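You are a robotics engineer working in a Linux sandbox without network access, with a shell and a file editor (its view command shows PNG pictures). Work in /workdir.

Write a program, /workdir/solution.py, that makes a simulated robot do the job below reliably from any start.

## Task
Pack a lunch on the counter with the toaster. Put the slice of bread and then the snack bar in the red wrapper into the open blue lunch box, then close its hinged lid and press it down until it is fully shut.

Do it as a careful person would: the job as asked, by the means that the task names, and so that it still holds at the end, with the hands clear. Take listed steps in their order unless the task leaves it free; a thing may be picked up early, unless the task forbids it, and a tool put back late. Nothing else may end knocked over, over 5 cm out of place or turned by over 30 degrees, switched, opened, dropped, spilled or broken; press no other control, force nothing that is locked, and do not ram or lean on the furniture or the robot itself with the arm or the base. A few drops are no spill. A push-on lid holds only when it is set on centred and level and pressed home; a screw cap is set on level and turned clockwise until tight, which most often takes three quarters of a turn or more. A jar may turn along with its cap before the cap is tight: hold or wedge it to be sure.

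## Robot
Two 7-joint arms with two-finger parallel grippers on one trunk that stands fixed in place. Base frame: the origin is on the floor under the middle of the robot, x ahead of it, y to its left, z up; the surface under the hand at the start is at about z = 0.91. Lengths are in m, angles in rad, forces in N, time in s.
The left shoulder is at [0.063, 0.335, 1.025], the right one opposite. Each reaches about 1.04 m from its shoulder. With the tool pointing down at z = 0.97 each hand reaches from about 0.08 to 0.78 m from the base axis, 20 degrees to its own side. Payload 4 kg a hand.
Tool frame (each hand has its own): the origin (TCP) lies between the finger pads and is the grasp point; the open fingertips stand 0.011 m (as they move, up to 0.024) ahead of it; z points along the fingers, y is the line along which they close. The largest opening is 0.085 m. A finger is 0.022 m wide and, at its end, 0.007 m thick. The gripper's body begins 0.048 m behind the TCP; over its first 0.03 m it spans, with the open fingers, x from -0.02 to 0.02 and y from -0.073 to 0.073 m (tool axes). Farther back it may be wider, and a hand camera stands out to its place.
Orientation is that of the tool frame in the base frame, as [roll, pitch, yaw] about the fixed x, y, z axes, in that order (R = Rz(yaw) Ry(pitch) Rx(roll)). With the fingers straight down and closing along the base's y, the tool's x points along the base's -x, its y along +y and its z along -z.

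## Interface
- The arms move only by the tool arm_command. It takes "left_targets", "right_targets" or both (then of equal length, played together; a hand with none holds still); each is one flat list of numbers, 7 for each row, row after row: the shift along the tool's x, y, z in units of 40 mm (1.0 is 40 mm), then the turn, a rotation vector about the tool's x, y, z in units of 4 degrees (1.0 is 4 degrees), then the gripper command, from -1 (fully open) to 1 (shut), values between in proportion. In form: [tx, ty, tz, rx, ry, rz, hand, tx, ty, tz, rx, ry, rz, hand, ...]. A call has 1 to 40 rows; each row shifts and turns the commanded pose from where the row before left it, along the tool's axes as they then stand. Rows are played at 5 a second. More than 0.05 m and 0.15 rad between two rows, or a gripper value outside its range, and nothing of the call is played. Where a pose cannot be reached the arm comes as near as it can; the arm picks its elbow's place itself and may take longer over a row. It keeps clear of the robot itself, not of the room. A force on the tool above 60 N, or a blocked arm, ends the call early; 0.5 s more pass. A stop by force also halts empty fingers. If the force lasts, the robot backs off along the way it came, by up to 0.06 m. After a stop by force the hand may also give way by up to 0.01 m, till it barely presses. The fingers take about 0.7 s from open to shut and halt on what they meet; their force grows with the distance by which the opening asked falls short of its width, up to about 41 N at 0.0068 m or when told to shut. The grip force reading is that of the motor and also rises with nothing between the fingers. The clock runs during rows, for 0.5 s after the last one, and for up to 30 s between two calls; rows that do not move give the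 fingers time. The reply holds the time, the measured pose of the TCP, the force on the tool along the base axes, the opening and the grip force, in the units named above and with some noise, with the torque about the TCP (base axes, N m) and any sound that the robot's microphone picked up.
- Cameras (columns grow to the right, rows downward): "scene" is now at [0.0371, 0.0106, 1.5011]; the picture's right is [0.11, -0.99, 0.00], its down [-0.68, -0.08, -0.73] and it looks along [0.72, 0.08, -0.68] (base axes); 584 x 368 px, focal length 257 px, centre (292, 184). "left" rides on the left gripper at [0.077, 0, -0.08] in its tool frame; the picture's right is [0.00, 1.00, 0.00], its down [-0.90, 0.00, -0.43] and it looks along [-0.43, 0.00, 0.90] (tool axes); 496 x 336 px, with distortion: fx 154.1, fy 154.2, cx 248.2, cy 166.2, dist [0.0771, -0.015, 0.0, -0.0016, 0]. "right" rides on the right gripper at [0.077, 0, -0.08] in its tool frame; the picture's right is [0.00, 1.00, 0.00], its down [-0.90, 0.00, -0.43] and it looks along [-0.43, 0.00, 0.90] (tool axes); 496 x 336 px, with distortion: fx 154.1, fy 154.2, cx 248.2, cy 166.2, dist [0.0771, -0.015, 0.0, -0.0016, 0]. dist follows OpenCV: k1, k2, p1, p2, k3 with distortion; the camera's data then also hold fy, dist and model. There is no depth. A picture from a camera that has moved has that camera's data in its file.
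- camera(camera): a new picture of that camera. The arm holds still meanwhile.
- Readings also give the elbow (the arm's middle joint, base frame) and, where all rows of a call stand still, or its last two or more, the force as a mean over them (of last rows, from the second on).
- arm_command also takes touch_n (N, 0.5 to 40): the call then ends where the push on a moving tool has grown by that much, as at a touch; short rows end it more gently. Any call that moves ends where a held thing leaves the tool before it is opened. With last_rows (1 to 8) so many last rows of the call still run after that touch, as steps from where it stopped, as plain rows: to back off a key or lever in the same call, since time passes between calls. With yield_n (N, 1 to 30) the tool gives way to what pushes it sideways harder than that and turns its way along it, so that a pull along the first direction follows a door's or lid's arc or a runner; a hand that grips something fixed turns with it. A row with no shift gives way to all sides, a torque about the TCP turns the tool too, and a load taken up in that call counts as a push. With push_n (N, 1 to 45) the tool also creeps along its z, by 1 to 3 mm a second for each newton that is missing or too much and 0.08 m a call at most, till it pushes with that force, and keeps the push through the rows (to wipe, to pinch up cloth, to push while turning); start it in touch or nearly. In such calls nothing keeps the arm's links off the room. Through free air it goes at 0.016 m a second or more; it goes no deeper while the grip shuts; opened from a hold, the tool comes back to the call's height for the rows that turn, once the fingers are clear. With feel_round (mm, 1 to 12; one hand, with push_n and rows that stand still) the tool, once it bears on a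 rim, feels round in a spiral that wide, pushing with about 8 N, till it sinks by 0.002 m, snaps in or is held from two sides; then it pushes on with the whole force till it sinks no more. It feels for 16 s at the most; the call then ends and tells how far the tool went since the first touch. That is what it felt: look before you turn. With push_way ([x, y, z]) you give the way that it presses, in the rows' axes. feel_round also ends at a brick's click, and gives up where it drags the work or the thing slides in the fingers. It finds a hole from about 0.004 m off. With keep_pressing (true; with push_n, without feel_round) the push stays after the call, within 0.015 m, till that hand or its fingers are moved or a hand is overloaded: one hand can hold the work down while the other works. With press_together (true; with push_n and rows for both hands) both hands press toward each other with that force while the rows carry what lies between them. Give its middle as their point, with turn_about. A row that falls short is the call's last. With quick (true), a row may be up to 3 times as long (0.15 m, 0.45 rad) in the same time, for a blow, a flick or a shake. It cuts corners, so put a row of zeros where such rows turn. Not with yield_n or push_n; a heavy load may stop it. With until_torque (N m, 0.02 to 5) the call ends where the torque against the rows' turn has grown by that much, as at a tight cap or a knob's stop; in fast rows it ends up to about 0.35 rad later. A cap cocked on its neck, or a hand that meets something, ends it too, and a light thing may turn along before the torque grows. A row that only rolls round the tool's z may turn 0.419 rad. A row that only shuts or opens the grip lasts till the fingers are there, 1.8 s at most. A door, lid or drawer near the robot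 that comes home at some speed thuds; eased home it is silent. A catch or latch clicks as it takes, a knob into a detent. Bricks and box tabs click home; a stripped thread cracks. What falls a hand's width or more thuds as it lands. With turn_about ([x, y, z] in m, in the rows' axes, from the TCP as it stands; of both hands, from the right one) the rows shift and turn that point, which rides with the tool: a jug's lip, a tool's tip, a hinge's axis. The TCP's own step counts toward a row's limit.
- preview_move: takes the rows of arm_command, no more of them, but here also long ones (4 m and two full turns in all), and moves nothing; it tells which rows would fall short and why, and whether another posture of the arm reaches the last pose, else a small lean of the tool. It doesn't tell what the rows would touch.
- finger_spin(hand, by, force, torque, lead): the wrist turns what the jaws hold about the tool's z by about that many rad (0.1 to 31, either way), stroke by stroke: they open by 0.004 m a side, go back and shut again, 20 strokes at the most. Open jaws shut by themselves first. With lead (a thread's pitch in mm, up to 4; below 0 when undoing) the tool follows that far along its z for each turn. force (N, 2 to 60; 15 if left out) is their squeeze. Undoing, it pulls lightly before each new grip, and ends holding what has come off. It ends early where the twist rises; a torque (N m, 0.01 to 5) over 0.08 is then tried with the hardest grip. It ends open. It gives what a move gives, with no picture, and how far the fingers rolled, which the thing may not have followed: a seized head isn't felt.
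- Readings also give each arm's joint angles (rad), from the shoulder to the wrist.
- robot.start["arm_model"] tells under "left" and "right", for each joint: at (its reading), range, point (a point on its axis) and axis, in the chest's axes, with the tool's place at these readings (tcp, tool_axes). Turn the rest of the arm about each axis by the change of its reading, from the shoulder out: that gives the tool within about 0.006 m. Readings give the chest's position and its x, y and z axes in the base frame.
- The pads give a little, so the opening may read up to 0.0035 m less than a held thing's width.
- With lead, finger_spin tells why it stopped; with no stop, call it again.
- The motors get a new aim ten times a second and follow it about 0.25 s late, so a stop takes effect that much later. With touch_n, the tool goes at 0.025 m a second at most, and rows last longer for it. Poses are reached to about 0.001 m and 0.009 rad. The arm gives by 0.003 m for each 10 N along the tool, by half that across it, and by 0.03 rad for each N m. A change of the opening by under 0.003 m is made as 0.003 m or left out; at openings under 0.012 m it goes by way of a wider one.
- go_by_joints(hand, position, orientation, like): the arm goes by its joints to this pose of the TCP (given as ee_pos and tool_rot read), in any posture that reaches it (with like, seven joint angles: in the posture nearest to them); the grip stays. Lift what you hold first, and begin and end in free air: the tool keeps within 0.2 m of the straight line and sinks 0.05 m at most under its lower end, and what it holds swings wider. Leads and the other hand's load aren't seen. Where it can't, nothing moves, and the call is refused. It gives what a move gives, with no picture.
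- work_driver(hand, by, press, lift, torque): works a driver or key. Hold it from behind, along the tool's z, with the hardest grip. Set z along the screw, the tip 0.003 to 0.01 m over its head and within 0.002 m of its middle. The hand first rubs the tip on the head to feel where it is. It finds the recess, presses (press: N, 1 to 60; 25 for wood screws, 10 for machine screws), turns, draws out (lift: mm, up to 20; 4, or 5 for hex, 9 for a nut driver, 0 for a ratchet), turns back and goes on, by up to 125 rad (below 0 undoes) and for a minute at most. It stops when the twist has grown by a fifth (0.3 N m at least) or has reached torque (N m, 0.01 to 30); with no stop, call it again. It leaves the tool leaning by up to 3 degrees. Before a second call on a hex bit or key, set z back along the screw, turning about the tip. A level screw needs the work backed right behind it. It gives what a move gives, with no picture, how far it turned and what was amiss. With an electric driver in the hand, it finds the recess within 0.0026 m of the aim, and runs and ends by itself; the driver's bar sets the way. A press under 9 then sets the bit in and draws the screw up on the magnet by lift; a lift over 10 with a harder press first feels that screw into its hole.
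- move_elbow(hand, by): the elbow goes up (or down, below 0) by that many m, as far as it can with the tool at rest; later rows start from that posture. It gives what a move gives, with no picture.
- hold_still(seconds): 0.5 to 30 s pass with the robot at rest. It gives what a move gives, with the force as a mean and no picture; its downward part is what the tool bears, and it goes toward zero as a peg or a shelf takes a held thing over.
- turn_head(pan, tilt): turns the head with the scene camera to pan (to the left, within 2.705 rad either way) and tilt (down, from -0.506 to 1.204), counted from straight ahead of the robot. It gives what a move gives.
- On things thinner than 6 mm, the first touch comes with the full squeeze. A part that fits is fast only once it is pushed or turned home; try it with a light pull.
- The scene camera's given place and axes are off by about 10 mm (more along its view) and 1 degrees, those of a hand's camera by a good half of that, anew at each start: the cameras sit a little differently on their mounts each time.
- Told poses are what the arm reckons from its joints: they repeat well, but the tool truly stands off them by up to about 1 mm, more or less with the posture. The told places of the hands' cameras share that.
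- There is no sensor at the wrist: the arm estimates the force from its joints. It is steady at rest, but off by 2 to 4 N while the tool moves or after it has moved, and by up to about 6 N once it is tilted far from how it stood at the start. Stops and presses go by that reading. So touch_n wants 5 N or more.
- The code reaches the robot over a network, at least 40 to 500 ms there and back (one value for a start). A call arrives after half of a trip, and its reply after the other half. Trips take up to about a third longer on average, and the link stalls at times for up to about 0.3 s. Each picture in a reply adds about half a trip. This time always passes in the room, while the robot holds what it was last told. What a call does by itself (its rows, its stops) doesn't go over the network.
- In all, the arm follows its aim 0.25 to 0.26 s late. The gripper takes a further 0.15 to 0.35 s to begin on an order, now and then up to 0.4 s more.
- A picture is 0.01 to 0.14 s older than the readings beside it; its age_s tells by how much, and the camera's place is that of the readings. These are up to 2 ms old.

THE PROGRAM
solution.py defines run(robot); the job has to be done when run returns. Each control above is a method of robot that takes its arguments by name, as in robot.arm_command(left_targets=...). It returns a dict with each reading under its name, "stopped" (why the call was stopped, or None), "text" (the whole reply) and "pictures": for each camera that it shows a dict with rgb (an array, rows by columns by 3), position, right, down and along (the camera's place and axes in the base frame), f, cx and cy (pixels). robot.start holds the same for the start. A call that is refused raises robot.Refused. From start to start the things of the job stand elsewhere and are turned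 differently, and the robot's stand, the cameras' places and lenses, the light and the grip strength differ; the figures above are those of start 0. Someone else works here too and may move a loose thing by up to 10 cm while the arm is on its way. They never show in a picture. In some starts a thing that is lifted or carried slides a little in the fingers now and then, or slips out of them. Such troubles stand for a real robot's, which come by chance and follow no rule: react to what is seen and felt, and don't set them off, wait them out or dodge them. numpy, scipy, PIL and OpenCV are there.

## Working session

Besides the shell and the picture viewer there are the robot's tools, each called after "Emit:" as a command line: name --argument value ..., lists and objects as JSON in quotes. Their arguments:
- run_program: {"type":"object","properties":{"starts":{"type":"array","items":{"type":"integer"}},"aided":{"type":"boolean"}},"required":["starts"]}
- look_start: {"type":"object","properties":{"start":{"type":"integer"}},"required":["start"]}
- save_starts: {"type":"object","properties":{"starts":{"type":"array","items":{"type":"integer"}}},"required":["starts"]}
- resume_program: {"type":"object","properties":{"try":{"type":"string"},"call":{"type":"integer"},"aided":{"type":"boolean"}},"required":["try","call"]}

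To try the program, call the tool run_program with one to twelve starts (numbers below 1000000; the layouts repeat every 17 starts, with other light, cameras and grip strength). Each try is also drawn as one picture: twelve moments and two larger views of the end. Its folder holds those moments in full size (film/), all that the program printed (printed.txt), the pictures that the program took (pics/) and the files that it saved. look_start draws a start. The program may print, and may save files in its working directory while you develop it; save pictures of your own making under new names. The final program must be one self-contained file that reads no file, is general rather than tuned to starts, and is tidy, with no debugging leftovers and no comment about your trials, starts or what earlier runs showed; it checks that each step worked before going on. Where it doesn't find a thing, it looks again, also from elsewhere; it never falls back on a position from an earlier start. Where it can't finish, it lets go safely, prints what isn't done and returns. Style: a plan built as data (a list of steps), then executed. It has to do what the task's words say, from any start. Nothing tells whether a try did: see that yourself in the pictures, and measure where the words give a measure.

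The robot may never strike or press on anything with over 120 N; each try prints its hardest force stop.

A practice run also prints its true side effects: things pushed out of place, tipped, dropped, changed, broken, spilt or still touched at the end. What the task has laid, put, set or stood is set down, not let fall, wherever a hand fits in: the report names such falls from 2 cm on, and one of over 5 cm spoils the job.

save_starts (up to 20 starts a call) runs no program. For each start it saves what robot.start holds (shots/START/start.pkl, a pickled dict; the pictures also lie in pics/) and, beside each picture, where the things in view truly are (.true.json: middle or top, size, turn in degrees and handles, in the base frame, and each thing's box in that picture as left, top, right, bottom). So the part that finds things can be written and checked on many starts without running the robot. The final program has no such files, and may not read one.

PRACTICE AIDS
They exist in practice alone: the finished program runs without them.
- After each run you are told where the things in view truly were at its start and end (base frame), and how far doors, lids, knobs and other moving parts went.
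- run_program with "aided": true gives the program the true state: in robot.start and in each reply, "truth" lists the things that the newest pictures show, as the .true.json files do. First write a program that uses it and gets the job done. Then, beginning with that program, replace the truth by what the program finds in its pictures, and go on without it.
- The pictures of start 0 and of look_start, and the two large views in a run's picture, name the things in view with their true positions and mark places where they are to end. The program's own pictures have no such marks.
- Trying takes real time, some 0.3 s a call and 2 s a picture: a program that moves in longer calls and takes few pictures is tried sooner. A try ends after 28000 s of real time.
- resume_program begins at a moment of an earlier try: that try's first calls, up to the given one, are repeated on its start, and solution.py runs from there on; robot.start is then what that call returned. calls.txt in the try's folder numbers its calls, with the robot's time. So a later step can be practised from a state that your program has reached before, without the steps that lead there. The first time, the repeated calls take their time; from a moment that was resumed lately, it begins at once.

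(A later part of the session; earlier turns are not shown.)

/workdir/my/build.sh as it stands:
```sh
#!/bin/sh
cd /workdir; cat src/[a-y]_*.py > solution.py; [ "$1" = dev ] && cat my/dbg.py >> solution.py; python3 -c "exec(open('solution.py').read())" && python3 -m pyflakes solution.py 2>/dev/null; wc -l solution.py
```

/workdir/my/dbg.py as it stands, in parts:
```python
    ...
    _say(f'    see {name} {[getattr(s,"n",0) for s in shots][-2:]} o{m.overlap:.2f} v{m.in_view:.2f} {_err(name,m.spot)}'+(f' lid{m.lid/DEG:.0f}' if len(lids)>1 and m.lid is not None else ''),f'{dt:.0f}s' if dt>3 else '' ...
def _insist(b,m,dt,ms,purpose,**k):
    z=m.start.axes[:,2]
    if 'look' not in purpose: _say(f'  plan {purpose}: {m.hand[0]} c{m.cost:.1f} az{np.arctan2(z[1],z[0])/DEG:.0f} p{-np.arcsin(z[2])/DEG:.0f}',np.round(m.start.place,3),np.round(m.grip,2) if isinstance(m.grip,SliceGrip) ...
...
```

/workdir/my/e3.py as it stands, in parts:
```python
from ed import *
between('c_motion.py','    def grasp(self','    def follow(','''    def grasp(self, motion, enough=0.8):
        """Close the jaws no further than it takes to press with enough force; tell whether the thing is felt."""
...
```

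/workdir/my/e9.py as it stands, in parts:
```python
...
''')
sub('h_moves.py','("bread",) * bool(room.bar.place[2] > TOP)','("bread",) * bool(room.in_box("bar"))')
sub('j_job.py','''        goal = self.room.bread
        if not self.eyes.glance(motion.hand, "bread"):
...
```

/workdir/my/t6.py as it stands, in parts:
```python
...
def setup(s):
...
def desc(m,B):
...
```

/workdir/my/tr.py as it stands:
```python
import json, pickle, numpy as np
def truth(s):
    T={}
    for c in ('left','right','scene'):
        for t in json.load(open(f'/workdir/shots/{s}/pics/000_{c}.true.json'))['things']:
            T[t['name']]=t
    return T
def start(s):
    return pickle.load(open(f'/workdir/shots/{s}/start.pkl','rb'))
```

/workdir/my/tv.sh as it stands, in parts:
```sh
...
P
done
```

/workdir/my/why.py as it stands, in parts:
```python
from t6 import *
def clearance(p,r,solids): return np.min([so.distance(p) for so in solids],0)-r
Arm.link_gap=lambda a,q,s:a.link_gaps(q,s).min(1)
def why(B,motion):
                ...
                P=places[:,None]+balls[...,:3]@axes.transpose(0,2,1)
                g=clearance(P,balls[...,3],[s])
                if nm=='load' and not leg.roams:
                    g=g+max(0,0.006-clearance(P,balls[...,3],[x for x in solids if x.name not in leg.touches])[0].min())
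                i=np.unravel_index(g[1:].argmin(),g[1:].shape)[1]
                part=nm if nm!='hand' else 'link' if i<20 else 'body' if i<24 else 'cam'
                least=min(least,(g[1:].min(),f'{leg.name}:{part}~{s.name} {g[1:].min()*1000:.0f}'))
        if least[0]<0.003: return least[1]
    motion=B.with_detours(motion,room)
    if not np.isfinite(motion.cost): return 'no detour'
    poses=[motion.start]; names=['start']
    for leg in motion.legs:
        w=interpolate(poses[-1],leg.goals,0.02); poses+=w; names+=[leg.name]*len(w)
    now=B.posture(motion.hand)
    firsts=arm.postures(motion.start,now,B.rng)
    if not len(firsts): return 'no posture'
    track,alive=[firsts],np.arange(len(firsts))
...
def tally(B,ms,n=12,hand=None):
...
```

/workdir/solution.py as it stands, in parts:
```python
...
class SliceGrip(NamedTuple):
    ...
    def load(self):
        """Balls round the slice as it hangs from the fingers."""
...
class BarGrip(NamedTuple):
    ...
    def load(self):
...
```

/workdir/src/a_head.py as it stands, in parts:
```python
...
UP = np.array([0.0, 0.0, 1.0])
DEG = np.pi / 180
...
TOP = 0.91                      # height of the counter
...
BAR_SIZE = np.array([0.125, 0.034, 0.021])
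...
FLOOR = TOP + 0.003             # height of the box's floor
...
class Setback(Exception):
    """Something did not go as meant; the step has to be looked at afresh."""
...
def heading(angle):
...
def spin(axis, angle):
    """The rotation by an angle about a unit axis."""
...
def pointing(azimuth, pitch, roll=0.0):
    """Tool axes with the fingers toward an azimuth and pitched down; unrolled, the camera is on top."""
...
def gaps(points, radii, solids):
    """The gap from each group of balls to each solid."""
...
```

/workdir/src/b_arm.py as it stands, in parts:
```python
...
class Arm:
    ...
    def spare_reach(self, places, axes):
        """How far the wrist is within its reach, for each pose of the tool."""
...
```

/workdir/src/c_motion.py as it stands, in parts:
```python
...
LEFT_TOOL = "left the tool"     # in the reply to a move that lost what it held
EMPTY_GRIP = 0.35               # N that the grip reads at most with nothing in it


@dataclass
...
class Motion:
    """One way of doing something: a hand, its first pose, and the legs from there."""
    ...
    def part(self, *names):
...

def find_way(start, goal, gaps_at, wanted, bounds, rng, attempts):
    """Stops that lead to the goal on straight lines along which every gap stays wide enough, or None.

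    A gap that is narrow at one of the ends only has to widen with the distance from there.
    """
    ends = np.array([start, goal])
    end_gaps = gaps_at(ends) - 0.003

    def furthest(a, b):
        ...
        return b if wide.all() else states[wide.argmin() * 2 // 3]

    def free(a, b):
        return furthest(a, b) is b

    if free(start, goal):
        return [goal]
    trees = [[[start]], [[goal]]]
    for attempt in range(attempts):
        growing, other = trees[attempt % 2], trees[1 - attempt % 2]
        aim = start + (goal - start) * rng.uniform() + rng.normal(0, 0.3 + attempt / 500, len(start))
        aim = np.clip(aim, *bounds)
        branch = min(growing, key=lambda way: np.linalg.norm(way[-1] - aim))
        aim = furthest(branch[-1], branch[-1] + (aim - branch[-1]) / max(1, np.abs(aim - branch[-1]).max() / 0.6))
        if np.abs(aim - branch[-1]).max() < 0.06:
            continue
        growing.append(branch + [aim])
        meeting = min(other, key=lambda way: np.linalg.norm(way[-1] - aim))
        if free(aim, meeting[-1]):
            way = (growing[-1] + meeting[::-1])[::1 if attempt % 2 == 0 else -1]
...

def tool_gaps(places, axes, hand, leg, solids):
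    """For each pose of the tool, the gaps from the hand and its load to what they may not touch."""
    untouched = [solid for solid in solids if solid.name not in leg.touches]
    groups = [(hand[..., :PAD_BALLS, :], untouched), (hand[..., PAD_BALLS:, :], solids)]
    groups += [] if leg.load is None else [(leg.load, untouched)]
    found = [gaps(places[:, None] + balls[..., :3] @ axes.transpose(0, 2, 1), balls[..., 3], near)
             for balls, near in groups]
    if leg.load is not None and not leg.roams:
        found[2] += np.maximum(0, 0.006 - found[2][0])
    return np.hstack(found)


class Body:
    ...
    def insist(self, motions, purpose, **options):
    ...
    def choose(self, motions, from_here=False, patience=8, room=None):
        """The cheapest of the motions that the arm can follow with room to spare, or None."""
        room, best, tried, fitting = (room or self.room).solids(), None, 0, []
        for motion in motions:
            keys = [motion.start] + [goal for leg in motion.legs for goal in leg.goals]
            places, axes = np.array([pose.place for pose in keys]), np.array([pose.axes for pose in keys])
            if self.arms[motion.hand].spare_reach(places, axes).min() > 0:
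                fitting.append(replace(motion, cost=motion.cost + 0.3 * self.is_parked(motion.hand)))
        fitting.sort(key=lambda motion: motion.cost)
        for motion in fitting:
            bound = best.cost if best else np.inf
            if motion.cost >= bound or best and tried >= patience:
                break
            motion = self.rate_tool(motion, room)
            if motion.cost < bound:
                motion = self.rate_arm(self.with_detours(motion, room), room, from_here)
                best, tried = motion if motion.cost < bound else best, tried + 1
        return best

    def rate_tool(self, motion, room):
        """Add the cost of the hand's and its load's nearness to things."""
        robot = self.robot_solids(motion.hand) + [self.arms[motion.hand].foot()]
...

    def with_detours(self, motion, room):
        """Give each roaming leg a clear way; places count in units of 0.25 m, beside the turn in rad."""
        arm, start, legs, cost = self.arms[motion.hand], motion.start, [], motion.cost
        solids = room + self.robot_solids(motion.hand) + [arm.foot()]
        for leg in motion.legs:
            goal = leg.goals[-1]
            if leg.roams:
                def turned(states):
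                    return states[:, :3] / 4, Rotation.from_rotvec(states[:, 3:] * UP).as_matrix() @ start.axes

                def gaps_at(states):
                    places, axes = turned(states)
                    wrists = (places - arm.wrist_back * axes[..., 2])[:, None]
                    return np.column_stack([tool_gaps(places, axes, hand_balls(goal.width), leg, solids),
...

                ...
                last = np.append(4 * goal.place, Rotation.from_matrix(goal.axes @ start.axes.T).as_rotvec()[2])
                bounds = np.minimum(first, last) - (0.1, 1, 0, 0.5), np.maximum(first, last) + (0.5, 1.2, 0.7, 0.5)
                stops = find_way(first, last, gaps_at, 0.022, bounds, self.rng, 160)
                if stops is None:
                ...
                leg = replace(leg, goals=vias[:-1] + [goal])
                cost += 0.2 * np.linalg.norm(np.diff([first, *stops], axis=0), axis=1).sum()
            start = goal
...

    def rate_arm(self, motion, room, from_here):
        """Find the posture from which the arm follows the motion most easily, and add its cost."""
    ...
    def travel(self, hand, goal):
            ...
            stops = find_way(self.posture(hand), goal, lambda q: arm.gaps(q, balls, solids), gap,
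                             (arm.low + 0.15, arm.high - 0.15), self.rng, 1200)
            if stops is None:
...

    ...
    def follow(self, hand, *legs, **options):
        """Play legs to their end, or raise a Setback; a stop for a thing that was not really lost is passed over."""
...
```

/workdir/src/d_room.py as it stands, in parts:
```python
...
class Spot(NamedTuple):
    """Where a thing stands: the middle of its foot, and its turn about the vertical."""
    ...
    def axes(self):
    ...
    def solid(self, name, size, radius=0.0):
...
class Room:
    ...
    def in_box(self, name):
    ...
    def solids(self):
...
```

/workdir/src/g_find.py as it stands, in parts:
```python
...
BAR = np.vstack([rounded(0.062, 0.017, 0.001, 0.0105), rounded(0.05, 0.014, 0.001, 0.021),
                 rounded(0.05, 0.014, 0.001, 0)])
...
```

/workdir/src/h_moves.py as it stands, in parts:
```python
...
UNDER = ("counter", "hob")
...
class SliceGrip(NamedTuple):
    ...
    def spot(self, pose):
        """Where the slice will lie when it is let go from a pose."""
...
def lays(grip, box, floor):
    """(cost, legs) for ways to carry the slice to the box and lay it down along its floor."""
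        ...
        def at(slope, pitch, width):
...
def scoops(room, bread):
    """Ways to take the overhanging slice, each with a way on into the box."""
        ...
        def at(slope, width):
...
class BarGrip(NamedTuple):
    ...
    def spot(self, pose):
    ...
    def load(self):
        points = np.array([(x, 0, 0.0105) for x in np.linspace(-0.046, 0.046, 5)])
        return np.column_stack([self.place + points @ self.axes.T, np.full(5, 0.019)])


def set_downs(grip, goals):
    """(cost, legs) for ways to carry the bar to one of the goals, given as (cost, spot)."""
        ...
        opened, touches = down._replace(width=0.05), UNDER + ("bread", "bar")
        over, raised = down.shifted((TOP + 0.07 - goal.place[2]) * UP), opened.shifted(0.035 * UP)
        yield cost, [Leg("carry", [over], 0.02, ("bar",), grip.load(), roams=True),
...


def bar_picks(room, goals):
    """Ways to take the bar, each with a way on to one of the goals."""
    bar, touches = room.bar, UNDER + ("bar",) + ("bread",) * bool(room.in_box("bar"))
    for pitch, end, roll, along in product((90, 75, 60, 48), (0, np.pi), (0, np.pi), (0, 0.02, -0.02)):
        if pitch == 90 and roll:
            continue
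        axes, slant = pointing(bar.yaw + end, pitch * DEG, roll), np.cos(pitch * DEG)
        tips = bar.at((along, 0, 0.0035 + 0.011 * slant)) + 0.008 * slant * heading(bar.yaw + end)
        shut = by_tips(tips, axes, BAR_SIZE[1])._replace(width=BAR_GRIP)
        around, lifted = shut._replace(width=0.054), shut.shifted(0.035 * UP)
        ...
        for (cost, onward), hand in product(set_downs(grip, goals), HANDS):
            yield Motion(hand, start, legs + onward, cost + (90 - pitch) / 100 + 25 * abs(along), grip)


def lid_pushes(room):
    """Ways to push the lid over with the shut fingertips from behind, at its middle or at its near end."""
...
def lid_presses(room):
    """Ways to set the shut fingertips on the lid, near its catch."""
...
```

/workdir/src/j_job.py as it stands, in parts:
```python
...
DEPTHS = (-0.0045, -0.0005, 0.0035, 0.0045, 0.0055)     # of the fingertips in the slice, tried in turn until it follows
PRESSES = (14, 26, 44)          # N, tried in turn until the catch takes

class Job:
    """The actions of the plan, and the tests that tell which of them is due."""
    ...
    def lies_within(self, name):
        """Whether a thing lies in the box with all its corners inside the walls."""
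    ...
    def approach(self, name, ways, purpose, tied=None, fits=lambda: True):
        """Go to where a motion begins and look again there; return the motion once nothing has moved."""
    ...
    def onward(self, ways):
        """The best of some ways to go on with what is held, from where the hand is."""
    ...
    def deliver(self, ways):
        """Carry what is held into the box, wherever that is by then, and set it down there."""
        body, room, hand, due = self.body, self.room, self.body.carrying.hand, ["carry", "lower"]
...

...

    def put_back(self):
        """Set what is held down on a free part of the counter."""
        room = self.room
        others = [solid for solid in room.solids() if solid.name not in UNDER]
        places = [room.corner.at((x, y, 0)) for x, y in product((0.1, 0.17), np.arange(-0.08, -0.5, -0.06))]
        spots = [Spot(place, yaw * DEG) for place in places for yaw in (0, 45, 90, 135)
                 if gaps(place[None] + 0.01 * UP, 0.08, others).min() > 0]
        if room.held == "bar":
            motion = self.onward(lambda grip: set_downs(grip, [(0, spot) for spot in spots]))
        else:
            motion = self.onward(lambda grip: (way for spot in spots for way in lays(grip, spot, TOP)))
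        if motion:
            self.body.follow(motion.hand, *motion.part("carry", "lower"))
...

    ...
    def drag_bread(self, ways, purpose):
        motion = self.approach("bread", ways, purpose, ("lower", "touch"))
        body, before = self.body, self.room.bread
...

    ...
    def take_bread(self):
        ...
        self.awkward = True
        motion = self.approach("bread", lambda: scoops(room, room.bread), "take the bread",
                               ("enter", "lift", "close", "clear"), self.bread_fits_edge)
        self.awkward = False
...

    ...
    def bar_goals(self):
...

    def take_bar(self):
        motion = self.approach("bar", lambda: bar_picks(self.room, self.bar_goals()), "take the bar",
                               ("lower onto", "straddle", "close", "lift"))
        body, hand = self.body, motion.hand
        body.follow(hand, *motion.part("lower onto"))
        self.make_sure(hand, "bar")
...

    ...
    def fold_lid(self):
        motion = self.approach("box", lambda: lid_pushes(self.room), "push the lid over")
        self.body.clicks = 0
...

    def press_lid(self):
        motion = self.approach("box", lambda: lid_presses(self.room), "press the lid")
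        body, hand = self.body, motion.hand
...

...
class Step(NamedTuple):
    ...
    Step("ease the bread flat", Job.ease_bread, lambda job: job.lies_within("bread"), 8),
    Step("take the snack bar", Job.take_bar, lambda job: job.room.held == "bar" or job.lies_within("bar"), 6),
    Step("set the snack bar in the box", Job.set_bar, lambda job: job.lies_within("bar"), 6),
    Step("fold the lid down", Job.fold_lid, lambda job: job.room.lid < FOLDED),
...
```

```bash
cd /workdir && cp -r src my/src_v1 && python3 - <<'E'
def sub(f,a,b):
    p='src/'+f; s=open(p).read(); assert s.count(a)==1,(f,a,s.count(a)); open(p,'w').write(s.replace(a,b))
sub('h_moves.py','''        points = np.array([(x, 0, 0.0105) for x in np.linspace(-0.046, 0.046, 5)])
        return np.column_stack([self.place + points @ self.axes.T, np.full(5, 0.019)])
''','''        points = np.array(list(product(np.linspace(-0.052, 0.052, 7), (-0.006, 0.006), [BAR_SIZE[2] / 2])))
        return np.column_stack([self.place + points @ self.axes.T, np.full(len(points), 0.013)])
''')
sub('h_moves.py','(TOP + 0.07 - goal.place[2])','(TOP + 0.06 - goal.place[2])')
sub('c_motion.py','''            if motion.cost < bound:
                motion = self.rate_arm(self.with_detours(motion, room), room, from_here)
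                best, tried = motion if motion.cost < bound else best, tried + 1
''','''            if motion.cost < bound:
                for headroom in HEADROOMS:
                    rated = self.rate_arm(self.with_detours(motion, room, headroom), room, from_here)
                    if np.isfinite(rated.cost) or not any(leg.roams for leg in motion.legs):
                        break
                best, tried = rated if rated.cost < bound else best, tried + 1
''')
sub('c_motion.py','def with_detours(self, motion, room):','def with_detours(self, motion, room, headroom):')
sub('c_motion.py','''                bounds = np.minimum(first, last) - (0.1, 1, 0, 0.5), np.maximum(first, last) + (0.5, 1.2, 0.7, 0.5)
''','''                bounds = (np.minimum(first, last) - (0.1, 1, 0, 0.5),
                          np.maximum(first, last) + (0.5, 1.2, 4 * headroom, 0.5))
''')
sub('c_motion.py','''EMPTY_GRIP = 0.35               # N that the grip reads at most with nothing in it
''','''EMPTY_GRIP = 0.35               # N that the grip reads at most with nothing in it
HEADROOMS = (0.012, 0.175)      # of a carry above its ends: round what is in the way, and only failing that over it
''')
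sub('j_job.py','''    def put_back(self):
        """Set what is held down on a free part of the counter."""
        room = self.room
        others = [solid for solid in room.solids() if solid.name not in UNDER]
        places = [room.corner.at((x, y, 0)) for x, y in product((0.1, 0.17), np.arange(-0.08, -0.5, -0.06))]
        spots = [Spot(place, yaw * DEG) for place in places for yaw in (0, 45, 90, 135)
                 if gaps(place[None] + 0.01 * UP, 0.08, others).min() > 0]
        if room.held == "bar":
            motion = self.onward(lambda grip: set_downs(grip, [(0, spot) for spot in spots]))
        else:
            motion = self.onward(lambda grip: (way for spot in spots for way in lays(grip, spot, TOP)))
''','''    def free_spots(self):
        """(cost, spot) for places on the counter with room all round; the roomiest cost least."""
        others = [solid for solid in self.room.solids() if solid.name not in UNDER]
        places = self.room.corner.at(list(product((0.1, 0.17), np.arange(-0.08, -0.5, -0.06), [0])))
        spares = gaps(places[:, None] + 0.01 * UP, 0.08, others).min(1)
        return [(10 * (spares.max() - spare), Spot(place, yaw * DEG))
                for place, spare in zip(places, spares) for yaw in (0, 45, 90, 135) if spare > 0]

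    def put_back(self):
        """Set what is held down on a free part of the counter."""
        spots = self.free_spots()
        if self.room.held == "bar":
            motion = self.onward(lambda grip: set_downs(grip, spots))
        else:
            motion = self.onward(lambda grip: (way for _, spot in spots for way in lays(grip, spot, TOP)))
''')
sub('j_job.py','''    def take_bar(self):
        motion = self.approach("bar", lambda: bar_picks(self.room, self.bar_goals()), "take the bar",
                               ("lower onto", "straddle", "close", "lift"))
''','''    def bar_ways(self):
        """Ways to take the bar to the box or, where no grip suits both places, first to a free spot."""
        direct = list(bar_picks(self.room, self.bar_goals()))
        return direct if self.body.choose(direct, patience=0) else bar_picks(self.room, self.free_spots())

    def take_bar(self):
        motion = self.approach("bar", self.bar_ways, "take the bar", ("lower onto", "straddle", "close", "lift"))
''')
sub('j_job.py','job.lies_within("bar"), 6),\n    Step("set','job.lies_within("bar"), 10),\n    Step("set')
sub('j_job.py','lambda job: job.lies_within("bar"), 6)','lambda job: job.lies_within("bar"), 8)')
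E
my/build.sh
cd my; cat > r2.py <<'E'
from t6 import *
par=int(sys.argv[1]); rng=np.random.default_rng(par)
def top(m): 
    return max(m.grip.spot(g).place[2] for g in m.part('carry')[0].goals)-TOP
def go(room,B):
    J=Job.__new__(Job); J.room=room; J.body=B; out=[]
    for k in range(3):
        t=time.time(); m=B.choose(J.bar_ways())
        if not m: out.append(f'NONE {time.time()-t:.0f}s'); break
        room.bar=m.grip.spot(m.part('set')[0].goals[0])
        out.append(desc(m,B)+f' h{top(m)*100:.0f} {time.time()-t:.0f}s')
        if room.in_box('bar'): break
        out.append(f'via{np.round(room.bar.place[:2],2)}')
    return ' '.join(out)
if par==0:
    room,B=setup(11); room.bread=Spot(np.array([0.712,0.075,FLOOR]),0.0); room.bar=Spot(np.array([0.526,-0.108,TOP]),96*DEG); print('215',go(room,B),flush=True)
for s in range(par%2,17,2):
    room,B=setup(s); ax=heading(room.box.yaw)*np.sign(heading(room.box.yaw)[0])
    room.bread=Spot(room.box.place+0.025*ax+0.003*UP,room.box.yaw); out=[go(room,B)]
    for k in range(3):
        room.bar=None; sol=[x for x in room.solids() if x.name not in UNDER]
        while True:
            b=Spot(room.corner.at((rng.uniform(0.05,0.25),rng.uniform(-0.5,-0.03),0)),rng.uniform(0,np.pi))
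            if gaps(b.at(BAR),0,sol).min()>0.003 and not replace(room,bar=b).in_box('bar'): break
        room.bar=b; out.append(f'g{gaps(b.at(BAR),0,sol).min()*1000:.0f}{sol[gaps(b.at(BAR),0,sol).argmin()].name} '+go(room,B))
    print(s,' | '.join(out),flush=True)
E
(python3 r2.py 0 > o1.txt 2>&1 & python3 r2.py 1 > o2.txt 2>&1; wait); cat o1.txt o2.txt
```

```text
1850 solution.py
Still running in the background as job /tmp/bash_jobs.1000/db8bb08dcd80 (pid 4789).
```

```bash
cd /workdir/my; cat o1.txt o2.txt
```

```text
215 NONE 2s
0 l c1.81 az-90 p75 n3 h7 7s | g162box l c1.91 az-16 p75 n3 h7 6s | g82box l c2.02 az-82 p75 n4 h7 5s | g12toaster NONE 6s
2 l c2.12 az-72 p60 n3 h24 26s | g98lid l c2.25 az-83 p60 n4 h16 50s | g45fruit l c4.26 az5 p60 n2 h17 37s | g102lid l c3.83 az-64 p60 n4 h19 28s
4 l c1.70 az-57 p75 n3 h7 8s | g9toaster l c2.16 az-1 p60 n4 h7 4s | g12toaster l c2.74 az24 p60 n3 h7 5s | g24box l c1.96 az-124 p75 n4 h8 6s
6 l c2.26 az-93 p75 n3 h7 9s | g11box l c1.81 az-12 p75 n3 h7 7s | g46box l c1.63 az58 p60 n3 h7 6s | g44fruit NONE 3s
8 l c2.54 az6 p60 n4 h14 15s | g93lid l c2.20 az-38 p90 n4 h7 18s | g56lid l c2.22 az-169 p90 n3 h8 15s | g14fruit NONE 6s
10 l c2.93 az-156 p75 n5 h7 22s | g116lid l c2.31 az-114 p90 n4 h14 15s | g143lid l c3.52 az-13 p90 n5 h21 18s | g89lid l c2.01 az-90 p60 n5 h7 10s
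12 l c1.51 az-10 p60 n3 h7 9s | g10box l c1.65 az-1 p60 n3 h7 5s | g48lid l c1.70 az-39 p60 n4 h11 13s | g24box l c1.54 az-52 p75 n3 h7 5s
14 l c1.79 az86 p75 n3 h7 6s | g96box l c1.71 az-20 p75 n4 h7 6s | g36box NONE 2s | g16box l c1.91 az48 p60 n4 h7 3s
16 l c1.33 az-29 p75 n3 h7 6s | g29toaster l c1.34 az-12 p60 n4 h7 3s | g176box l c1.58 az-69 p60 n3 h7 8s | g137box l c1.32 az3 p75 n3 h7 8s
1 l c1.85 az-21 p60 n3 h9 12s | g59box l c1.44 az26 p60 n2 h15 7s | g126lid l c1.69 az-83 p75 n3 h7 6s | g84box l c2.11 az-125 p75 n4 h7 7s
3 l c2.45 az-108 p60 n4 h23 94s | g61box l c3.55 az-3 p60 n5 h24 176s | g4fruit NONE 3s | g4box NONE 2s
5 l c4.16 az-11 p48 n4 h24 17s | g140fruit l c3.53 az-97 p48 n4 h24 31s | g157toaster l c2.98 az-27 p60 n3 h24 23s | g48toaster l c3.43 az-44 p48 n4 h23 15s
7 l c2.24 az-66 p75 n3 h7 8s | g71box l c1.74 az123 p75 n3 h7 6s | g7fruit NONE 3s | g62box l c1.87 az-35 p75 n4 h7 5s
9 l c1.40 az34 p75 n3 h7 11s | g72box l c1.50 az165 p90 n3 h7 7s | g8box l c1.98 az38 p90 n3 h7 6s | g92fruit l c2.26 az57 p90 n4 h7 9s
11 l c2.92 az-15 p60 n3 h12 15s | g95box l c1.96 az-112 p75 n2 h9 7s | g6box NONE 2s | g31box l c1.43 az35 p60 n3 h7 8s
13 l c1.96 az-60 p75 n5 h7 15s | g25lid NONE 9s | g14fruit r c3.99 az66 p48 n5 h24 53s | g10box l c1.01 az14 p60 n2 h6 42s via[0.43 0.08] l c1.59 az180 p75 n4 h7 7s
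15 l c2.50 az101 p90 n3 h7 10s | g25box l c3.05 az53 p90 n3 h7 7s | g17box l c3.23 az-153 p90 n4 h7 10s | g98fruit l c2.27 az-138 p90 n4 h7 7s
```

```bash
cd /workdir/my; sed -i 's/B.with_detours(motion,room)/B.with_detours(motion,room,HR)/; s/^def clearance/HR=0.012\ndef clearance/' why.py; cat > r1.py <<'E'
from why import *
room,B=setup(11)
room.bread=Spot(np.array([0.712,0.075,FLOOR]),0.0)
room.bar=Spot(np.array([0.526,-0.108,TOP]),96*DEG)
J=Job.__new__(Job); J.room=room
print([(round(c,2),s.place) for c,s in J.free_spots()[::4]])
ms=list(bar_picks(room,J.free_spots())); print(len(ms))
print(tally(B,[m for m in ms if m.start.axes[2,2]<-0.99],30))
for m in ms:
    if m.start.axes[2,2]<-0.99 and m.hand=='right' and m.legs[4] is not None and np.allclose(m.grip.spot(m.part('set')[0].goals[0]).place,J.free_spots()[0][1].place) and abs(m.grip.spot(m.part('set')[0].goals[0]).yaw)<0.1: print(m.start.place,m.start.axes[:,0],why(B,m))
E
python3 r1.py; cat > r3.py <<'E'
from why import *
for s in map(int,sys.argv[1:]):
    room,B=setup(s); ax=heading(room.box.yaw)*np.sign(heading(room.box.yaw)[0])
    room.bread=Spot(room.box.place+0.025*ax+0.003*UP,room.box.yaw)
    print(s,room.corner.place,'box',room.box.place,round(room.box.yaw/DEG),'bar',room.bar.place,round(room.bar.yaw/DEG),'lime',room.fruit.place)
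    J=Job.__new__(Job); J.room=room
    print(tally(B,bar_picks(room,J.bar_goals()[:1]),30))
E
python3 r3.py 2 3 5
```

```text
[(np.float64(0.03), array([0.478, 0.13 , 0.91 ])), (np.float64(0.0), array([0.478, 0.07 , 0.91 ]))]
1344
[('l lower onto:cam~toaster', 48), ('r lower onto:cam~toaster', 48), ('l lower onto:cam~lid', 32), ('r lower onto:cam~lid', 32), ('l lower onto:link~lid', 16), ('r lower onto:link~lid', 16)]
[ 0.526  -0.108   1.0172] [-0.1045  0.9945  0.    ] lower onto:cam~lid -1
[ 0.5239 -0.0881  1.0172] [-0.1045  0.9945  0.    ] lower onto:link~lid 2
[ 0.5281 -0.1279  1.0172] [-0.1045  0.9945  0.    ] lower onto:cam~lid -4
[ 0.526  -0.108   1.0172] [ 0.1045 -0.9945  0.    ] lower onto:cam~toaster -16
[ 0.5239 -0.0881  1.0172] [ 0.1045 -0.9945  0.    ] lower onto:cam~toaster -14
[ 0.5281 -0.1279  1.0172] [ 0.1045 -0.9945  0.    ] lower onto:cam~toaster -18
2 [0.328 0.21  0.91 ] box [0.672 0.028 0.91 ] 41 bar [ 0.376 -0.009  0.91 ] -72 lime [ 0.45  -0.174  0.91 ]
[('l reach leave', 56), ('r reach leave', 48), ('r no detour', 18), ('l no detour', 10), ('l carry:cam~toaster', 7), ('r carry:cam~toaster', 7), ('l leave:cam~toaster', 2), ('r leave:cam~toaster', 2), ('l straddle:cam~fruit', 2), ('r straddle:cam~fruit', 2), ('l set:body~toaster', 2), ('r set:body~toaster', 2), ('r lower:body~toaster', 2), ('l reach start', 2), ('r lower onto:cam~fruit', 2), ('l lower:body~toaster', 1), ('l set:cam~box', 1), ('r set:cam~box', 1), ('l lower onto:cam~fruit', 1)]
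3 [0.278 0.16  0.91 ] box [0.578 0.032 0.91 ] 74 bar [ 0.317 -0.034  0.91 ] 72 lime [ 0.4  -0.23  0.91]
[('l no detour', 74), ('r reach leave', 40), ('r no detour', 35), ('l reach leave', 8), ('r reach straddle', 4), ('r set:cam~box', 3), ('l set:cam~box', 2), ('r lower:body~toaster', 2)]
5 [0.378 0.21  0.91 ] box [0.76  0.056 0.91 ] 88 bar [ 0.549 -0.02   0.91 ] -11 lime [ 0.58 -0.22  0.91]
[('l reach leave', 72), ('r reach leave', 70), ('l reach start', 12), ('r reach start', 8), ('r reach carry', 6)]
```

```bash
cd /workdir/my; cat > r4.py <<'E'
from t6 import *
import dv,re
src=open('/workdir/src/c_motion.py').read()
fw=src[src.index('def find_way'):src.index('def tool_gaps')]
VAR={'old':fw,
 'wide':fw.replace('0.3 + attempt / 500','0.3 + attempt / 150'),
 'uni':fw.replace('aim = np.clip(aim, *bounds)','aim = np.clip(aim, *bounds) if attempt<30 else rng.uniform(*bounds); aim[2]=max(aim[2],goal[2])'),
 'wide400':fw.replace('0.3 + attempt / 500','min(0.9,0.3 + attempt / 100)').replace('range(attempts)','range(400)')}
for s in map(int,sys.argv[1:]):
    room,B=setup(s); ax=heading(room.box.yaw)*np.sign(heading(room.box.yaw)[0])
    room.bread=Spot(room.box.place+0.025*ax+0.003*UP,room.box.yaw)
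    J=Job.__new__(Job); J.room=room; sol=room.solids(); ms=[]
    for m in sorted(bar_picks(room,J.bar_goals()),key=lambda m:m.cost):
        keys=[m.start]+[g for l in m.legs for g in l.goals]
        if B.arms[m.hand].spare_reach(np.array([p.place for p in keys]),np.array([p.axes for p in keys])).min()>0 and np.isfinite(B.rate_tool(m,sol).cost): ms.append(m)
    n=len(ms); ms=ms[::max(1,n//14)][:14]; out=[]
    for k,v in VAR.items():
        exec(v,dv.__dict__)
        for hr in (0.012,0.175) if k=='old' else (0.012,):
            t=time.time(); d=[B.with_detours(m,sol,hr) for m in ms]; t=time.time()-t; d=[m for m in d if np.isfinite(m.cost)]
            a=[B.rate_arm(m,sol,False).cost for m in d]
            out.append(f'{k}/{hr}: {len(d)} arm {np.isfinite(a).sum()} c{min(a,default=0):.1f} {t:.0f}s')
    print(s,n,len(ms),' | '.join(out),flush=True)
E
(python3 r4.py 2 5 10 > o1.txt 2>&1 & python3 r4.py 3 8 11 > o2.txt 2>&1; wait); cat o1.txt o2.txt
```

```text
2 127 14 old/0.012: 0 arm 0 c0.0 14s | old/0.175: 2 arm 2 c2.3 15s | wide/0.012: 0 arm 0 c0.0 15s | uni/0.012: 0 arm 0 c0.0 14s | wide400/0.012: 0 arm 0 c0.0 35s
5 12 12 old/0.012: 2 arm 2 c3.6 11s | old/0.175: 8 arm 7 c2.6 12s | wide/0.012: 0 arm 0 c0.0 12s | uni/0.012: 1 arm 1 c4.1 11s | wide400/0.012: 1 arm 1 c4.3 26s
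10 192 14 old/0.012: 1 arm 1 c3.6 15s | old/0.175: 2 arm 2 c2.6 15s | wide/0.012: 3 arm 3 c3.0 15s | uni/0.012: 0 arm 0 c0.0 13s | wide400/0.012: 7 arm 6 c3.0 29s
3 485 14 old/0.012: 0 arm 0 c0.0 13s | old/0.175: 2 arm 2 c3.4 14s | wide/0.012: 0 arm 0 c0.0 15s | uni/0.012: 0 arm 0 c0.0 13s | wide400/0.012: 2 arm 2 c3.1 33s
8 103 14 old/0.012: 0 arm 0 c0.0 13s | old/0.175: 13 arm 10 c2.3 10s | wide/0.012: 0 arm 0 c0.0 12s | uni/0.012: 0 arm 0 c0.0 12s | wide400/0.012: 0 arm 0 c0.0 28s
11 95 14 old/0.012: 0 arm 0 c0.0 13s | old/0.175: 14 arm 8 c2.1 11s | wide/0.012: 0 arm 0 c0.0 14s | uni/0.012: 0 arm 0 c0.0 14s | wide400/0.012: 1 arm 0 cinf 31s
```

```bash
cd /workdir/my; python3 - <<'E'
s=open('r4.py').read()
a=s.index("VAR={"); b=s.index("for s in map")
s=s[:a]+'''VAR={'old':fw,'wide':fw.replace('0.3 + attempt / 500','min(0.8,0.3 + attempt / 100)')}
'''+s[b:]
s=s.replace("(0.012,0.175) if k=='old' else (0.012,)","(0.025,0.04)")
open('r4.py','w').write(s)
E
(timeout 550 python3 r4.py 2 5 10 > o1.txt 2>&1 & timeout 550 python3 r4.py 3 8 11 > o2.txt 2>&1; wait); cat o1.txt o2.txt
```

```text
2 127 14 old/0.025: 0 arm 0 c0.0 14s | old/0.04: 0 arm 0 c0.0 14s | wide/0.025: 0 arm 0 c0.0 15s | wide/0.04: 0 arm 0 c0.0 15s
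5 12 12 old/0.025: 1 arm 1 c2.5 11s | old/0.04: 2 arm 1 c4.6 11s | wide/0.025: 1 arm 1 c3.0 11s | wide/0.04: 5 arm 5 c2.4 11s
10 192 14 old/0.025: 2 arm 2 c1.9 15s | old/0.04: 3 arm 3 c2.1 15s | wide/0.025: 7 arm 7 c2.4 14s | wide/0.04: 10 arm 9 c2.8 14s
3 485 14 old/0.025: 1 arm 1 c3.0 13s | old/0.04: 0 arm 0 c0.0 14s | wide/0.025: 1 arm 1 c3.1 14s | wide/0.04: 2 arm 2 c3.1 15s
8 103 14 old/0.025: 9 arm 8 c2.2 12s | old/0.04: 10 arm 9 c2.3 11s | wide/0.025: 2 arm 1 c3.1 13s | wide/0.04: 10 arm 9 c2.3 9s
11 95 14 old/0.025: 7 arm 6 c2.2 14s | old/0.04: 12 arm 6 c2.1 12s | wide/0.025: 9 arm 6 c2.3 14s | wide/0.04: 14 arm 8 c2.1 11s
```

```bash
cd /workdir && python3 - <<'E'
def sub(f,a,b):
    p='src/'+f; s=open(p).read(); assert s.count(a)==1,(f,a,s.count(a)); open(p,'w').write(s.replace(a,b))
sub('c_motion.py','bounds, rng, attempts):','bounds, rng, spreads):')
sub('c_motion.py','for attempt in range(attempts):','for attempt, spread in enumerate(spreads):')
sub('c_motion.py','0.3 + attempt / 500','spread')
sub('c_motion.py','self.rng, 160)','self.rng, np.linspace(0.35, 1, 160))')
sub('c_motion.py','self.rng, 1200)','self.rng, np.linspace(0.3, 2.7, 1200))')
sub('c_motion.py','HEADROOMS = (0.012, 0.175)      #','HEADROOMS = (0.03, 0.175)       #')
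sub('c_motion.py','for headroom in HEADROOMS:','for headroom in HEADROOMS if tried < 12 else HEADROOMS[1:]:')
sub('c_motion.py','cost += 0.2 * np.linalg.norm(','cost += 4 * headroom + 0.2 * np.linalg.norm(')
sub('h_moves.py','''def bar_picks(room, goals):
    """Ways to take the bar, each with a way on to one of the goals."""
''','''def bar_picks(room, goals, leans):
    """Ways to take the bar with the hand at some leans to its side, each with a way on to one of the goals."""
''')
sub('h_moves.py','''    for pitch, end, roll, along in product((90, 75, 60, 48), (0, np.pi), (0, np.pi), (0, 0.02, -0.02)):
        if pitch == 90 and roll:
            continue
        axes, slant = pointing(bar.yaw + end, pitch * DEG, roll), np.cos(pitch * DEG)
        tips = bar.at((along, 0, 0.0035 + 0.011 * slant)) + 0.008 * slant * heading(bar.yaw + end)
''','''    for pitch, end, roll, along, lean in product((90, 75, 60, 48), (0, np.pi), (0, np.pi), (0, 0.02, -0.02), leans):
        if pitch == 90 and roll:
            continue
        axes, slant = spin(heading(bar.yaw), lean) @ pointing(bar.yaw + end, pitch * DEG, roll), np.cos(pitch * DEG)
        tips = bar.at((along, 0, 0.0035 + 0.011 * slant + 0.02 * abs(lean))) + 0.008 * slant * heading(bar.yaw + end)
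''')
sub('h_moves.py','25 * abs(along), grip)','25 * abs(along) + 5 * abs(lean), grip)')
sub('j_job.py','''        direct = list(bar_picks(self.room, self.bar_goals()))
        return direct if self.body.choose(direct, patience=0) else bar_picks(self.room, self.free_spots())
''','''        for leans, goals in product(LEANS, (self.bar_goals(), self.free_spots())):
            if motion := self.body.choose(bar_picks(self.room, goals, leans)):
                return [motion]
        return []
''')
sub('j_job.py','''PRESSES = ''','''LEANS = ((0,), (-0.2, 0.2))     # of the hand to the bar's side: upright, or else away from what stands beside it
PRESSES = ''')
E
grep -n "def approach" -A6 src/j_job.py; grep -n "insist" src/*.py
```

```text
45:    def approach(self, name, ways, purpose, tied=None, fits=lambda: True):
46-        """Go to where a motion begins and look again there; return the motion once nothing has moved."""
47-        body, room, inspected = self.body, self.room, None
48-        for _ in range(5):
49-            planned, motion = replace(room), body.insist(ways(), purpose)
50-            body.reach(motion)
51-            seen = self.eyes.glance(motion.hand, name, exact=name != "box")
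src/c_motion.py:144:    def insist(self, motions, purpose, **options):
src/i_eyes.py:47:                body.reach(body.insist([Motion(camera, pose, [])], "look over the counter"))
src/j_job.py:49:            planned, motion = replace(room), body.insist(ways(), purpose)
```

```bash
cd /workdir && python3 - <<'E'
def sub(f,a,b):
    p=f if '/' in f else 'src/'+f; s=open(p).read(); assert s.count(a)==1,(f,a,s.count(a)); open(p,'w').write(s.replace(a,b))
sub('c_motion.py','''    def insist(self, motions, purpose, **options):
        motion = self.choose(motions, **options)
        if motion is None:
            raise Setback(f"there is no clear way to {purpose}")
        return motion
''','''    def insist(self, purpose, *sources):
        """The best motion of the first source that offers a feasible one."""
        for source in sources:
            if motion := self.choose(source()):
                return motion
        raise Setback(f"there is no clear way to {purpose}")
''')
sub('i_eyes.py','body.insist([Motion(camera, pose, [])], "look over the counter")','body.insist("look over the counter", lambda: [Motion(camera, pose, [])])')
sub('j_job.py','def approach(self, name, ways, purpose, tied=None,','def approach(self, name, purpose, *ways, tied=None,')
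sub('j_job.py','body.insist(ways(), purpose)','body.insist(purpose, *ways)')
sub('j_job.py','self.approach("bread", ways, purpose, ("lower", "touch"))','self.approach("bread", purpose, ways, tied=("lower", "touch"))')
sub('j_job.py','''self.approach("bread", lambda: scoops(room, room.bread), "take the bread",
                               ("enter", "lift", "close", "clear"), self.bread_fits_edge)''','''self.approach("bread", "take the bread", lambda: scoops(room, room.bread),
                               tied=("enter", "lift", "close", "clear"), fits=self.bread_fits_edge)''')
s=open('src/j_job.py').read()
a=s.index('    def bar_ways'); b=s.index('        body, hand = self.body, motion.hand\n        body.follow(hand, *motion.part("lower onto"))')
s=s[:a]+'''    def bar_ways(self, leans, goals):
        return bar_picks(self.room, goals(), leans)

    def take_bar(self):
        """Take the bar for the box or, where no grip suits both places, for a free spot to take it anew from."""
        ways = [partial(self.bar_ways, *choice) for choice in product(LEANS, (self.bar_goals, self.free_spots))]
        motion = self.approach("bar", "take the bar", *ways, tied=("lower onto", "straddle", "close", "lift"))
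'''+s[b:]
open('src/j_job.py','w').write(s)
sub('j_job.py','self.approach("box", lambda: lid_pushes(self.room), "push the lid over")','self.approach("box", "push the lid over", lambda: lid_pushes(self.room))')
sub('j_job.py','self.approach("box", lambda: lid_presses(self.room), "press the lid")','self.approach("box", "press the lid", lambda: lid_presses(self.room))')
sub('j_job.py','"""Carry what is held into the box, wherever that is by then, and set it down there."""','"""Carry what is held to its goal and set it down; if things move meanwhile, plan a new way to the box."""')
sub('my/dbg.py','def _insist(b,m,dt,ms,purpose,**k):','def _insist(b,m,dt,purpose,*ms):')
sub('my/r2.py','t=time.time(); m=B.choose(J.bar_ways())','''t=time.time()
        try: m=B.insist('',*[partial(J.bar_ways, *choice) for choice in product(LEANS, (J.bar_goals, J.free_spots))])
        except Setback: m=None''')
sub('my/r2.py',"f' h{top(m)*100:.0f} ","f' L{m.start.axes[2,1]:.1f} h{top(m)*100:.0f} ")
sub('my/r2.py',"out.append(f'NONE {time.time()-t:.0f}s')","out.append(f'NONE {time.time()-t:.0f}s {np.round(room.bar.place[:2],3)} {room.bar.yaw/DEG:.0f}')")
E
my/build.sh; cd my; (python3 r2.py 0 > o1.txt 2>&1 & python3 r2.py 1 > o2.txt 2>&1; wait); cat o1.txt o2.txt
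```

```text
1852 solution.py
215 l c3.86 az6 p79 n3 L0.2 h8 6s
0 l c2.21 az-90 p75 n3 L-0.0 h8 3s | g162box l c1.99 az-16 p75 n3 L-0.0 h9 4s | g82box l c2.21 az-82 p75 n2 L0.0 h9 3s | g12toaster NONE 17s [ 0.549 -0.324] 131
2 l c3.03 az-72 p60 n3 L0.0 h19 17s | g98lid l c2.91 az97 p60 n6 L-0.0 h9 15s | g45fruit l c4.47 az5 p60 n3 L0.0 h18 20s | g102lid l c2.91 az-64 p60 n3 L0.0 h15 15s
4 l c2.25 az-57 p75 n2 L-0.0 h9 2s | g9toaster l c2.12 az-1 p75 n4 L-0.0 h8 2s | g12toaster l c2.79 az24 p60 n3 L-0.0 h8 2s | g24box l c2.12 az-124 p75 n2 L-0.0 h9 3s
6 l c1.89 az-93 p75 n2 L-0.0 h9 4s | g11box l c1.50 az-12 p60 n2 L-0.0 h9 3s | g46box l c1.71 az58 p75 n3 L-0.0 h8 3s | g44fruit l c6.13 az-73 p71 n6 L-0.2 h24 16s
8 l c2.42 az6 p75 n4 L-0.0 h9 5s | g93lid l c2.85 az-38 p90 n4 L0.0 h8 9s | g56lid l c2.21 az11 p75 n3 L-0.0 h9 7s | g14fruit NONE 14s [ 0.409 -0.197] 16
10 l c2.61 az-156 p90 n4 L0.0 h9 13s | g116lid l c3.02 az-114 p90 n4 L-0.0 h7 6s | g143lid l c3.59 az-13 p90 n4 L0.0 h10 13s | g89lid l c1.98 az-90 p60 n4 L-0.0 h9 5s
12 l c1.79 az-10 p60 n3 L-0.0 h9 4s | g10box l c1.42 az-1 p60 n2 L-0.0 h9 3s | g48lid l c1.89 az-39 p60 n4 L-0.0 h9 6s | g24box l c1.98 az-52 p60 n3 L0.0 h9 3s
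14 l c1.75 az86 p75 n2 L-0.0 h9 2s | g96box l c1.86 az-20 p75 n2 L0.0 h9 2s | g36box l c3.59 az23 p58 n3 L-0.2 h9 8s | g16box l c1.82 az48 p60 n3 L-0.0 h8 2s
16 l c1.55 az-29 p60 n2 L-0.0 h8 2s | g29toaster l c1.59 az-12 p60 n2 L-0.0 h9 3s | g176box l c1.71 az-69 p60 n2 L0.0 h9 3s | g137box l c1.43 az3 p60 n2 L-0.0 h9 6s
1 l c1.71 az-21 p60 n3 L-0.0 h9 8s | g59box l c1.76 az-154 p75 n3 L0.0 h8 3s | g126lid l c1.74 az-83 p75 n3 L0.0 h7 3s | g84box l c1.91 az55 p75 n2 L-0.0 h9 3s
3 l c2.74 az72 p90 n5 L0.0 h9 15s | g61box l c5.93 az-3 p75 n5 L-0.0 h19 31s | g4fruit NONE 9s [ 0.383 -0.264] 175 | g4box NONE 5s [ 0.483 -0.052] 165
5 l c3.75 az-11 p60 n4 L0.0 h24 13s | g140fruit l c4.35 az-97 p48 n4 L0.0 h22 15s | g157toaster l c3.88 az-27 p60 n5 L0.0 h24 15s | g48toaster l c2.96 az-44 p60 n5 L0.0 h9 11s
7 l c1.78 az-66 p75 n3 L0.0 h9 4s | g71box l c1.63 az-57 p75 n2 L-0.0 h9 2s | g7fruit NONE 6s [ 0.466 -0.252] 154 | g62box l c1.78 az-35 p75 n2 L-0.0 h9 2s
9 l c1.51 az34 p75 n2 L-0.0 h9 6s | g72box l c1.71 az165 p90 n2 L0.0 h9 2s | g8box l c2.13 az-142 p90 n2 L0.0 h9 4s | g92fruit l c1.80 az-123 p90 n4 L-0.0 h9 3s
11 l c2.74 az-15 p60 n5 L-0.0 h9 7s | g95box l c1.62 az68 p75 n2 L-0.0 h8 2s | g6box NONE 6s [0.573 0.017] 78 | g31box l c1.51 az35 p60 n3 L-0.0 h9 3s
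13 l c2.17 az-60 p75 n5 L0.0 h9 10s | g25lid NONE 19s [ 0.462 -0.027] 82 | g14fruit l c4.58 az66 p75 n5 L-0.0 h24 16s | g10box l c1.13 az14 p60 n2 L-0.0 h6 37s via[0.43 0.08] l c2.17 az-0 p60 n4 L-0.0 h9 4s
15 l c2.40 az-79 p90 n2 L0.0 h8 3s | g25box l c2.95 az-127 p90 n2 L0.0 h9 3s | g17box l c3.46 az27 p90 n3 L0.0 h7 7s | g98fruit l c2.12 az-138 p90 n3 L0.0 h9 3s
```

```bash
cd /workdir && my/build.sh dev && python3 - <<'E'
import pickle
st=pickle.load(open('/workdir/shots/11/start.pkl','rb'))
open('/workdir/solution.py','a').write(f'''
_run2=run
def run(robot):
    robot.start['arm_model']={st['arm_model']!r}
    robot.start['pictures']={{'scene':robot.camera(camera='scene')['pictures']['scene']}}
    _run2(robot)
''')
E
```

```text
1940 solution.py
```

Emit:
resume_program --try "038_start215" --call 155 --aided true

```text
start 215: the program ran to its end; ended at 463 s after 96 calls; force stops 0; side effects: none; picture: runs/039_start215/film.png
truly, at the start (base frame, m): slice of bread middle [0.481, 0.15, 0.917]; lunch box middle [0.687, 0.073, 0.931], turned -177.0 degrees; snack bar middle [0.441, -0.313, 0.921], turned 165.0 degrees; lunch box lid middle [0.693, -0.039, 1.02], turned to 105.0 degrees (shut 0.0, open 105.0); lime middle [0.448, -0.22, 0.933], turned -90.0 degrees; toaster cancel button middle [0.625, -0.17, 0.948], slid to -0.0 (shut 0.0, open 0.002); range oven dial middle [0.382, 0.3, 0.857], turned to 0.0 degrees (shut 0.0, open 260.0); toaster browning dial middle [0.621, -0.23, 0.948], turned to 100.0 degrees (shut 0.0, open 250.0); toaster lever middle [0.731, -0.2, 1.036], slid to -0.0 (shut 0.0, open 0.076); range front right knob middle [0.382, 0.404, 0.857], turned to 180.0 degrees (shut 180.0, open 0.0)
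truly, at the end (base frame, m): lunch box middle [0.681, 0.072, 0.931], turned -176.0 degrees; lunch box lid middle [0.681, 0.075, 0.977], turned to -0.0 degrees (shut 0.0, open 105.0); saucepan middle [0.55, 0.637, 0.969], turned -90.0 degrees; range back right knob middle [0.382, 0.507, 0.857], turned to 180.0 degrees (shut 180.0, open 0.0)
truly, parts that move: lunch box lid turns from 0 (shut) to 105 (open) degrees: 105 at the start, -0 to 105 on the way, -0 at the end; toaster cancel button slides from 0 (shut) to 2 (open) mm: -0 at the start, -0 to -0 on the way, -0 at the end; range oven dial turns from 0 (shut) to 260 (open) degrees: 0 at the start, 0 to 0 on the way, 0 at the end; toaster browning dial turns from 0 (shut) to 250 (open) degrees: 100 at the start, 100 to 100 on the way, 100 at the end; toaster lever slides from 0 (shut) to 76 (open) mm: -0 at the start, -0 to -0 on the way, -0 at the end; range front right knob turns from 180 (shut) to 0 (open) degrees: 180 at the start, 180 to 180 on the way, 180 at the end; range back right knob turns from 180 (shut) to 0 (open) degrees: 180 at the start, 180 to 180 on the way, 180 at the end; range back left knob turns from 180 (shut) to 0 (open) degrees: 180 at the start, 180 to 180 on the way, 180 at the end
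Done: the bread and the snack bar are in the lunch box, and its lid is shut.
```

```bash
cd /workdir && my/tv.sh '039_start215' | cut -c1-170; my/build.sh dev
```

```text
== /workdir/runs/039_start215/trace.txt
#0 t296 look over the counter
   truth box[0.687,0.073,0.932]-177.0/0 bread[0.712,0.075,0.921]/0.927 bar[0.526,-0.108,0.92]96.0/172 lid 105.0
#28 t347 take the snack bar
  plan take the bar: l c3.6 az6 p79 [ 0.515 -0.109  1.02 ]  8s
      lift #41 bar off [ 1. -1.  1.] 172 g0.0337/17.4 g0.0337/18.2 g0.0337/18.4 g0.0337/17.7
   truth box[0.687,0.073,0.932]-177.0/0 bread[0.712,0.075,0.921]/0.927 bar[0.526,-0.108,0.954]96.0/172 lid 105.0
#45 t381 set the snack bar in the box
      carry #48 bar off [ 1. -1.  1.] 172
      lower #51 bar off [ 1. -1.  0.] 172
   truth box[0.687,0.073,0.932]-177.0/0 bread[0.712,0.075,0.921]/0.927 bar[0.707,0.084,0.936]17.0/179 lid 105.0
#62 t406 fold the lid down
  plan push the lid over: l c1.3 az19 p25 [ 0.55  -0.103  1.084]  1s
   truth box[0.687,0.073,0.932]-177.0/0 bread[0.712,0.075,0.921]/0.927 bar[0.707,0.084,0.936]17.0/179 lid 2.6
#81 t436 press the lid shut
  plan press the lid: l c1.8 az0 p66 [0.642 0.121 1.09 ]  0s
  #87 t447 arm_command stop=None ['heard: click']
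  #87 {'push_n': 14} [0.6753 0.1214 1.0105] [-4.1  3.  14.2]
  #88 t449 arm_command stop=stopped in row 4 (left hand): the held thing left the tool []
  #89 back_off l [0.675 0.121 1.01 ] [-0.042  0.     0.056]
   truth box[0.681,0.072,0.931]-176.0/0 bread[0.706,0.074,0.921]/0.927 bar[0.7,0.084,0.936]18.0/179 lid -0.0
#89 t450 take the hands away
1940 solution.py
```

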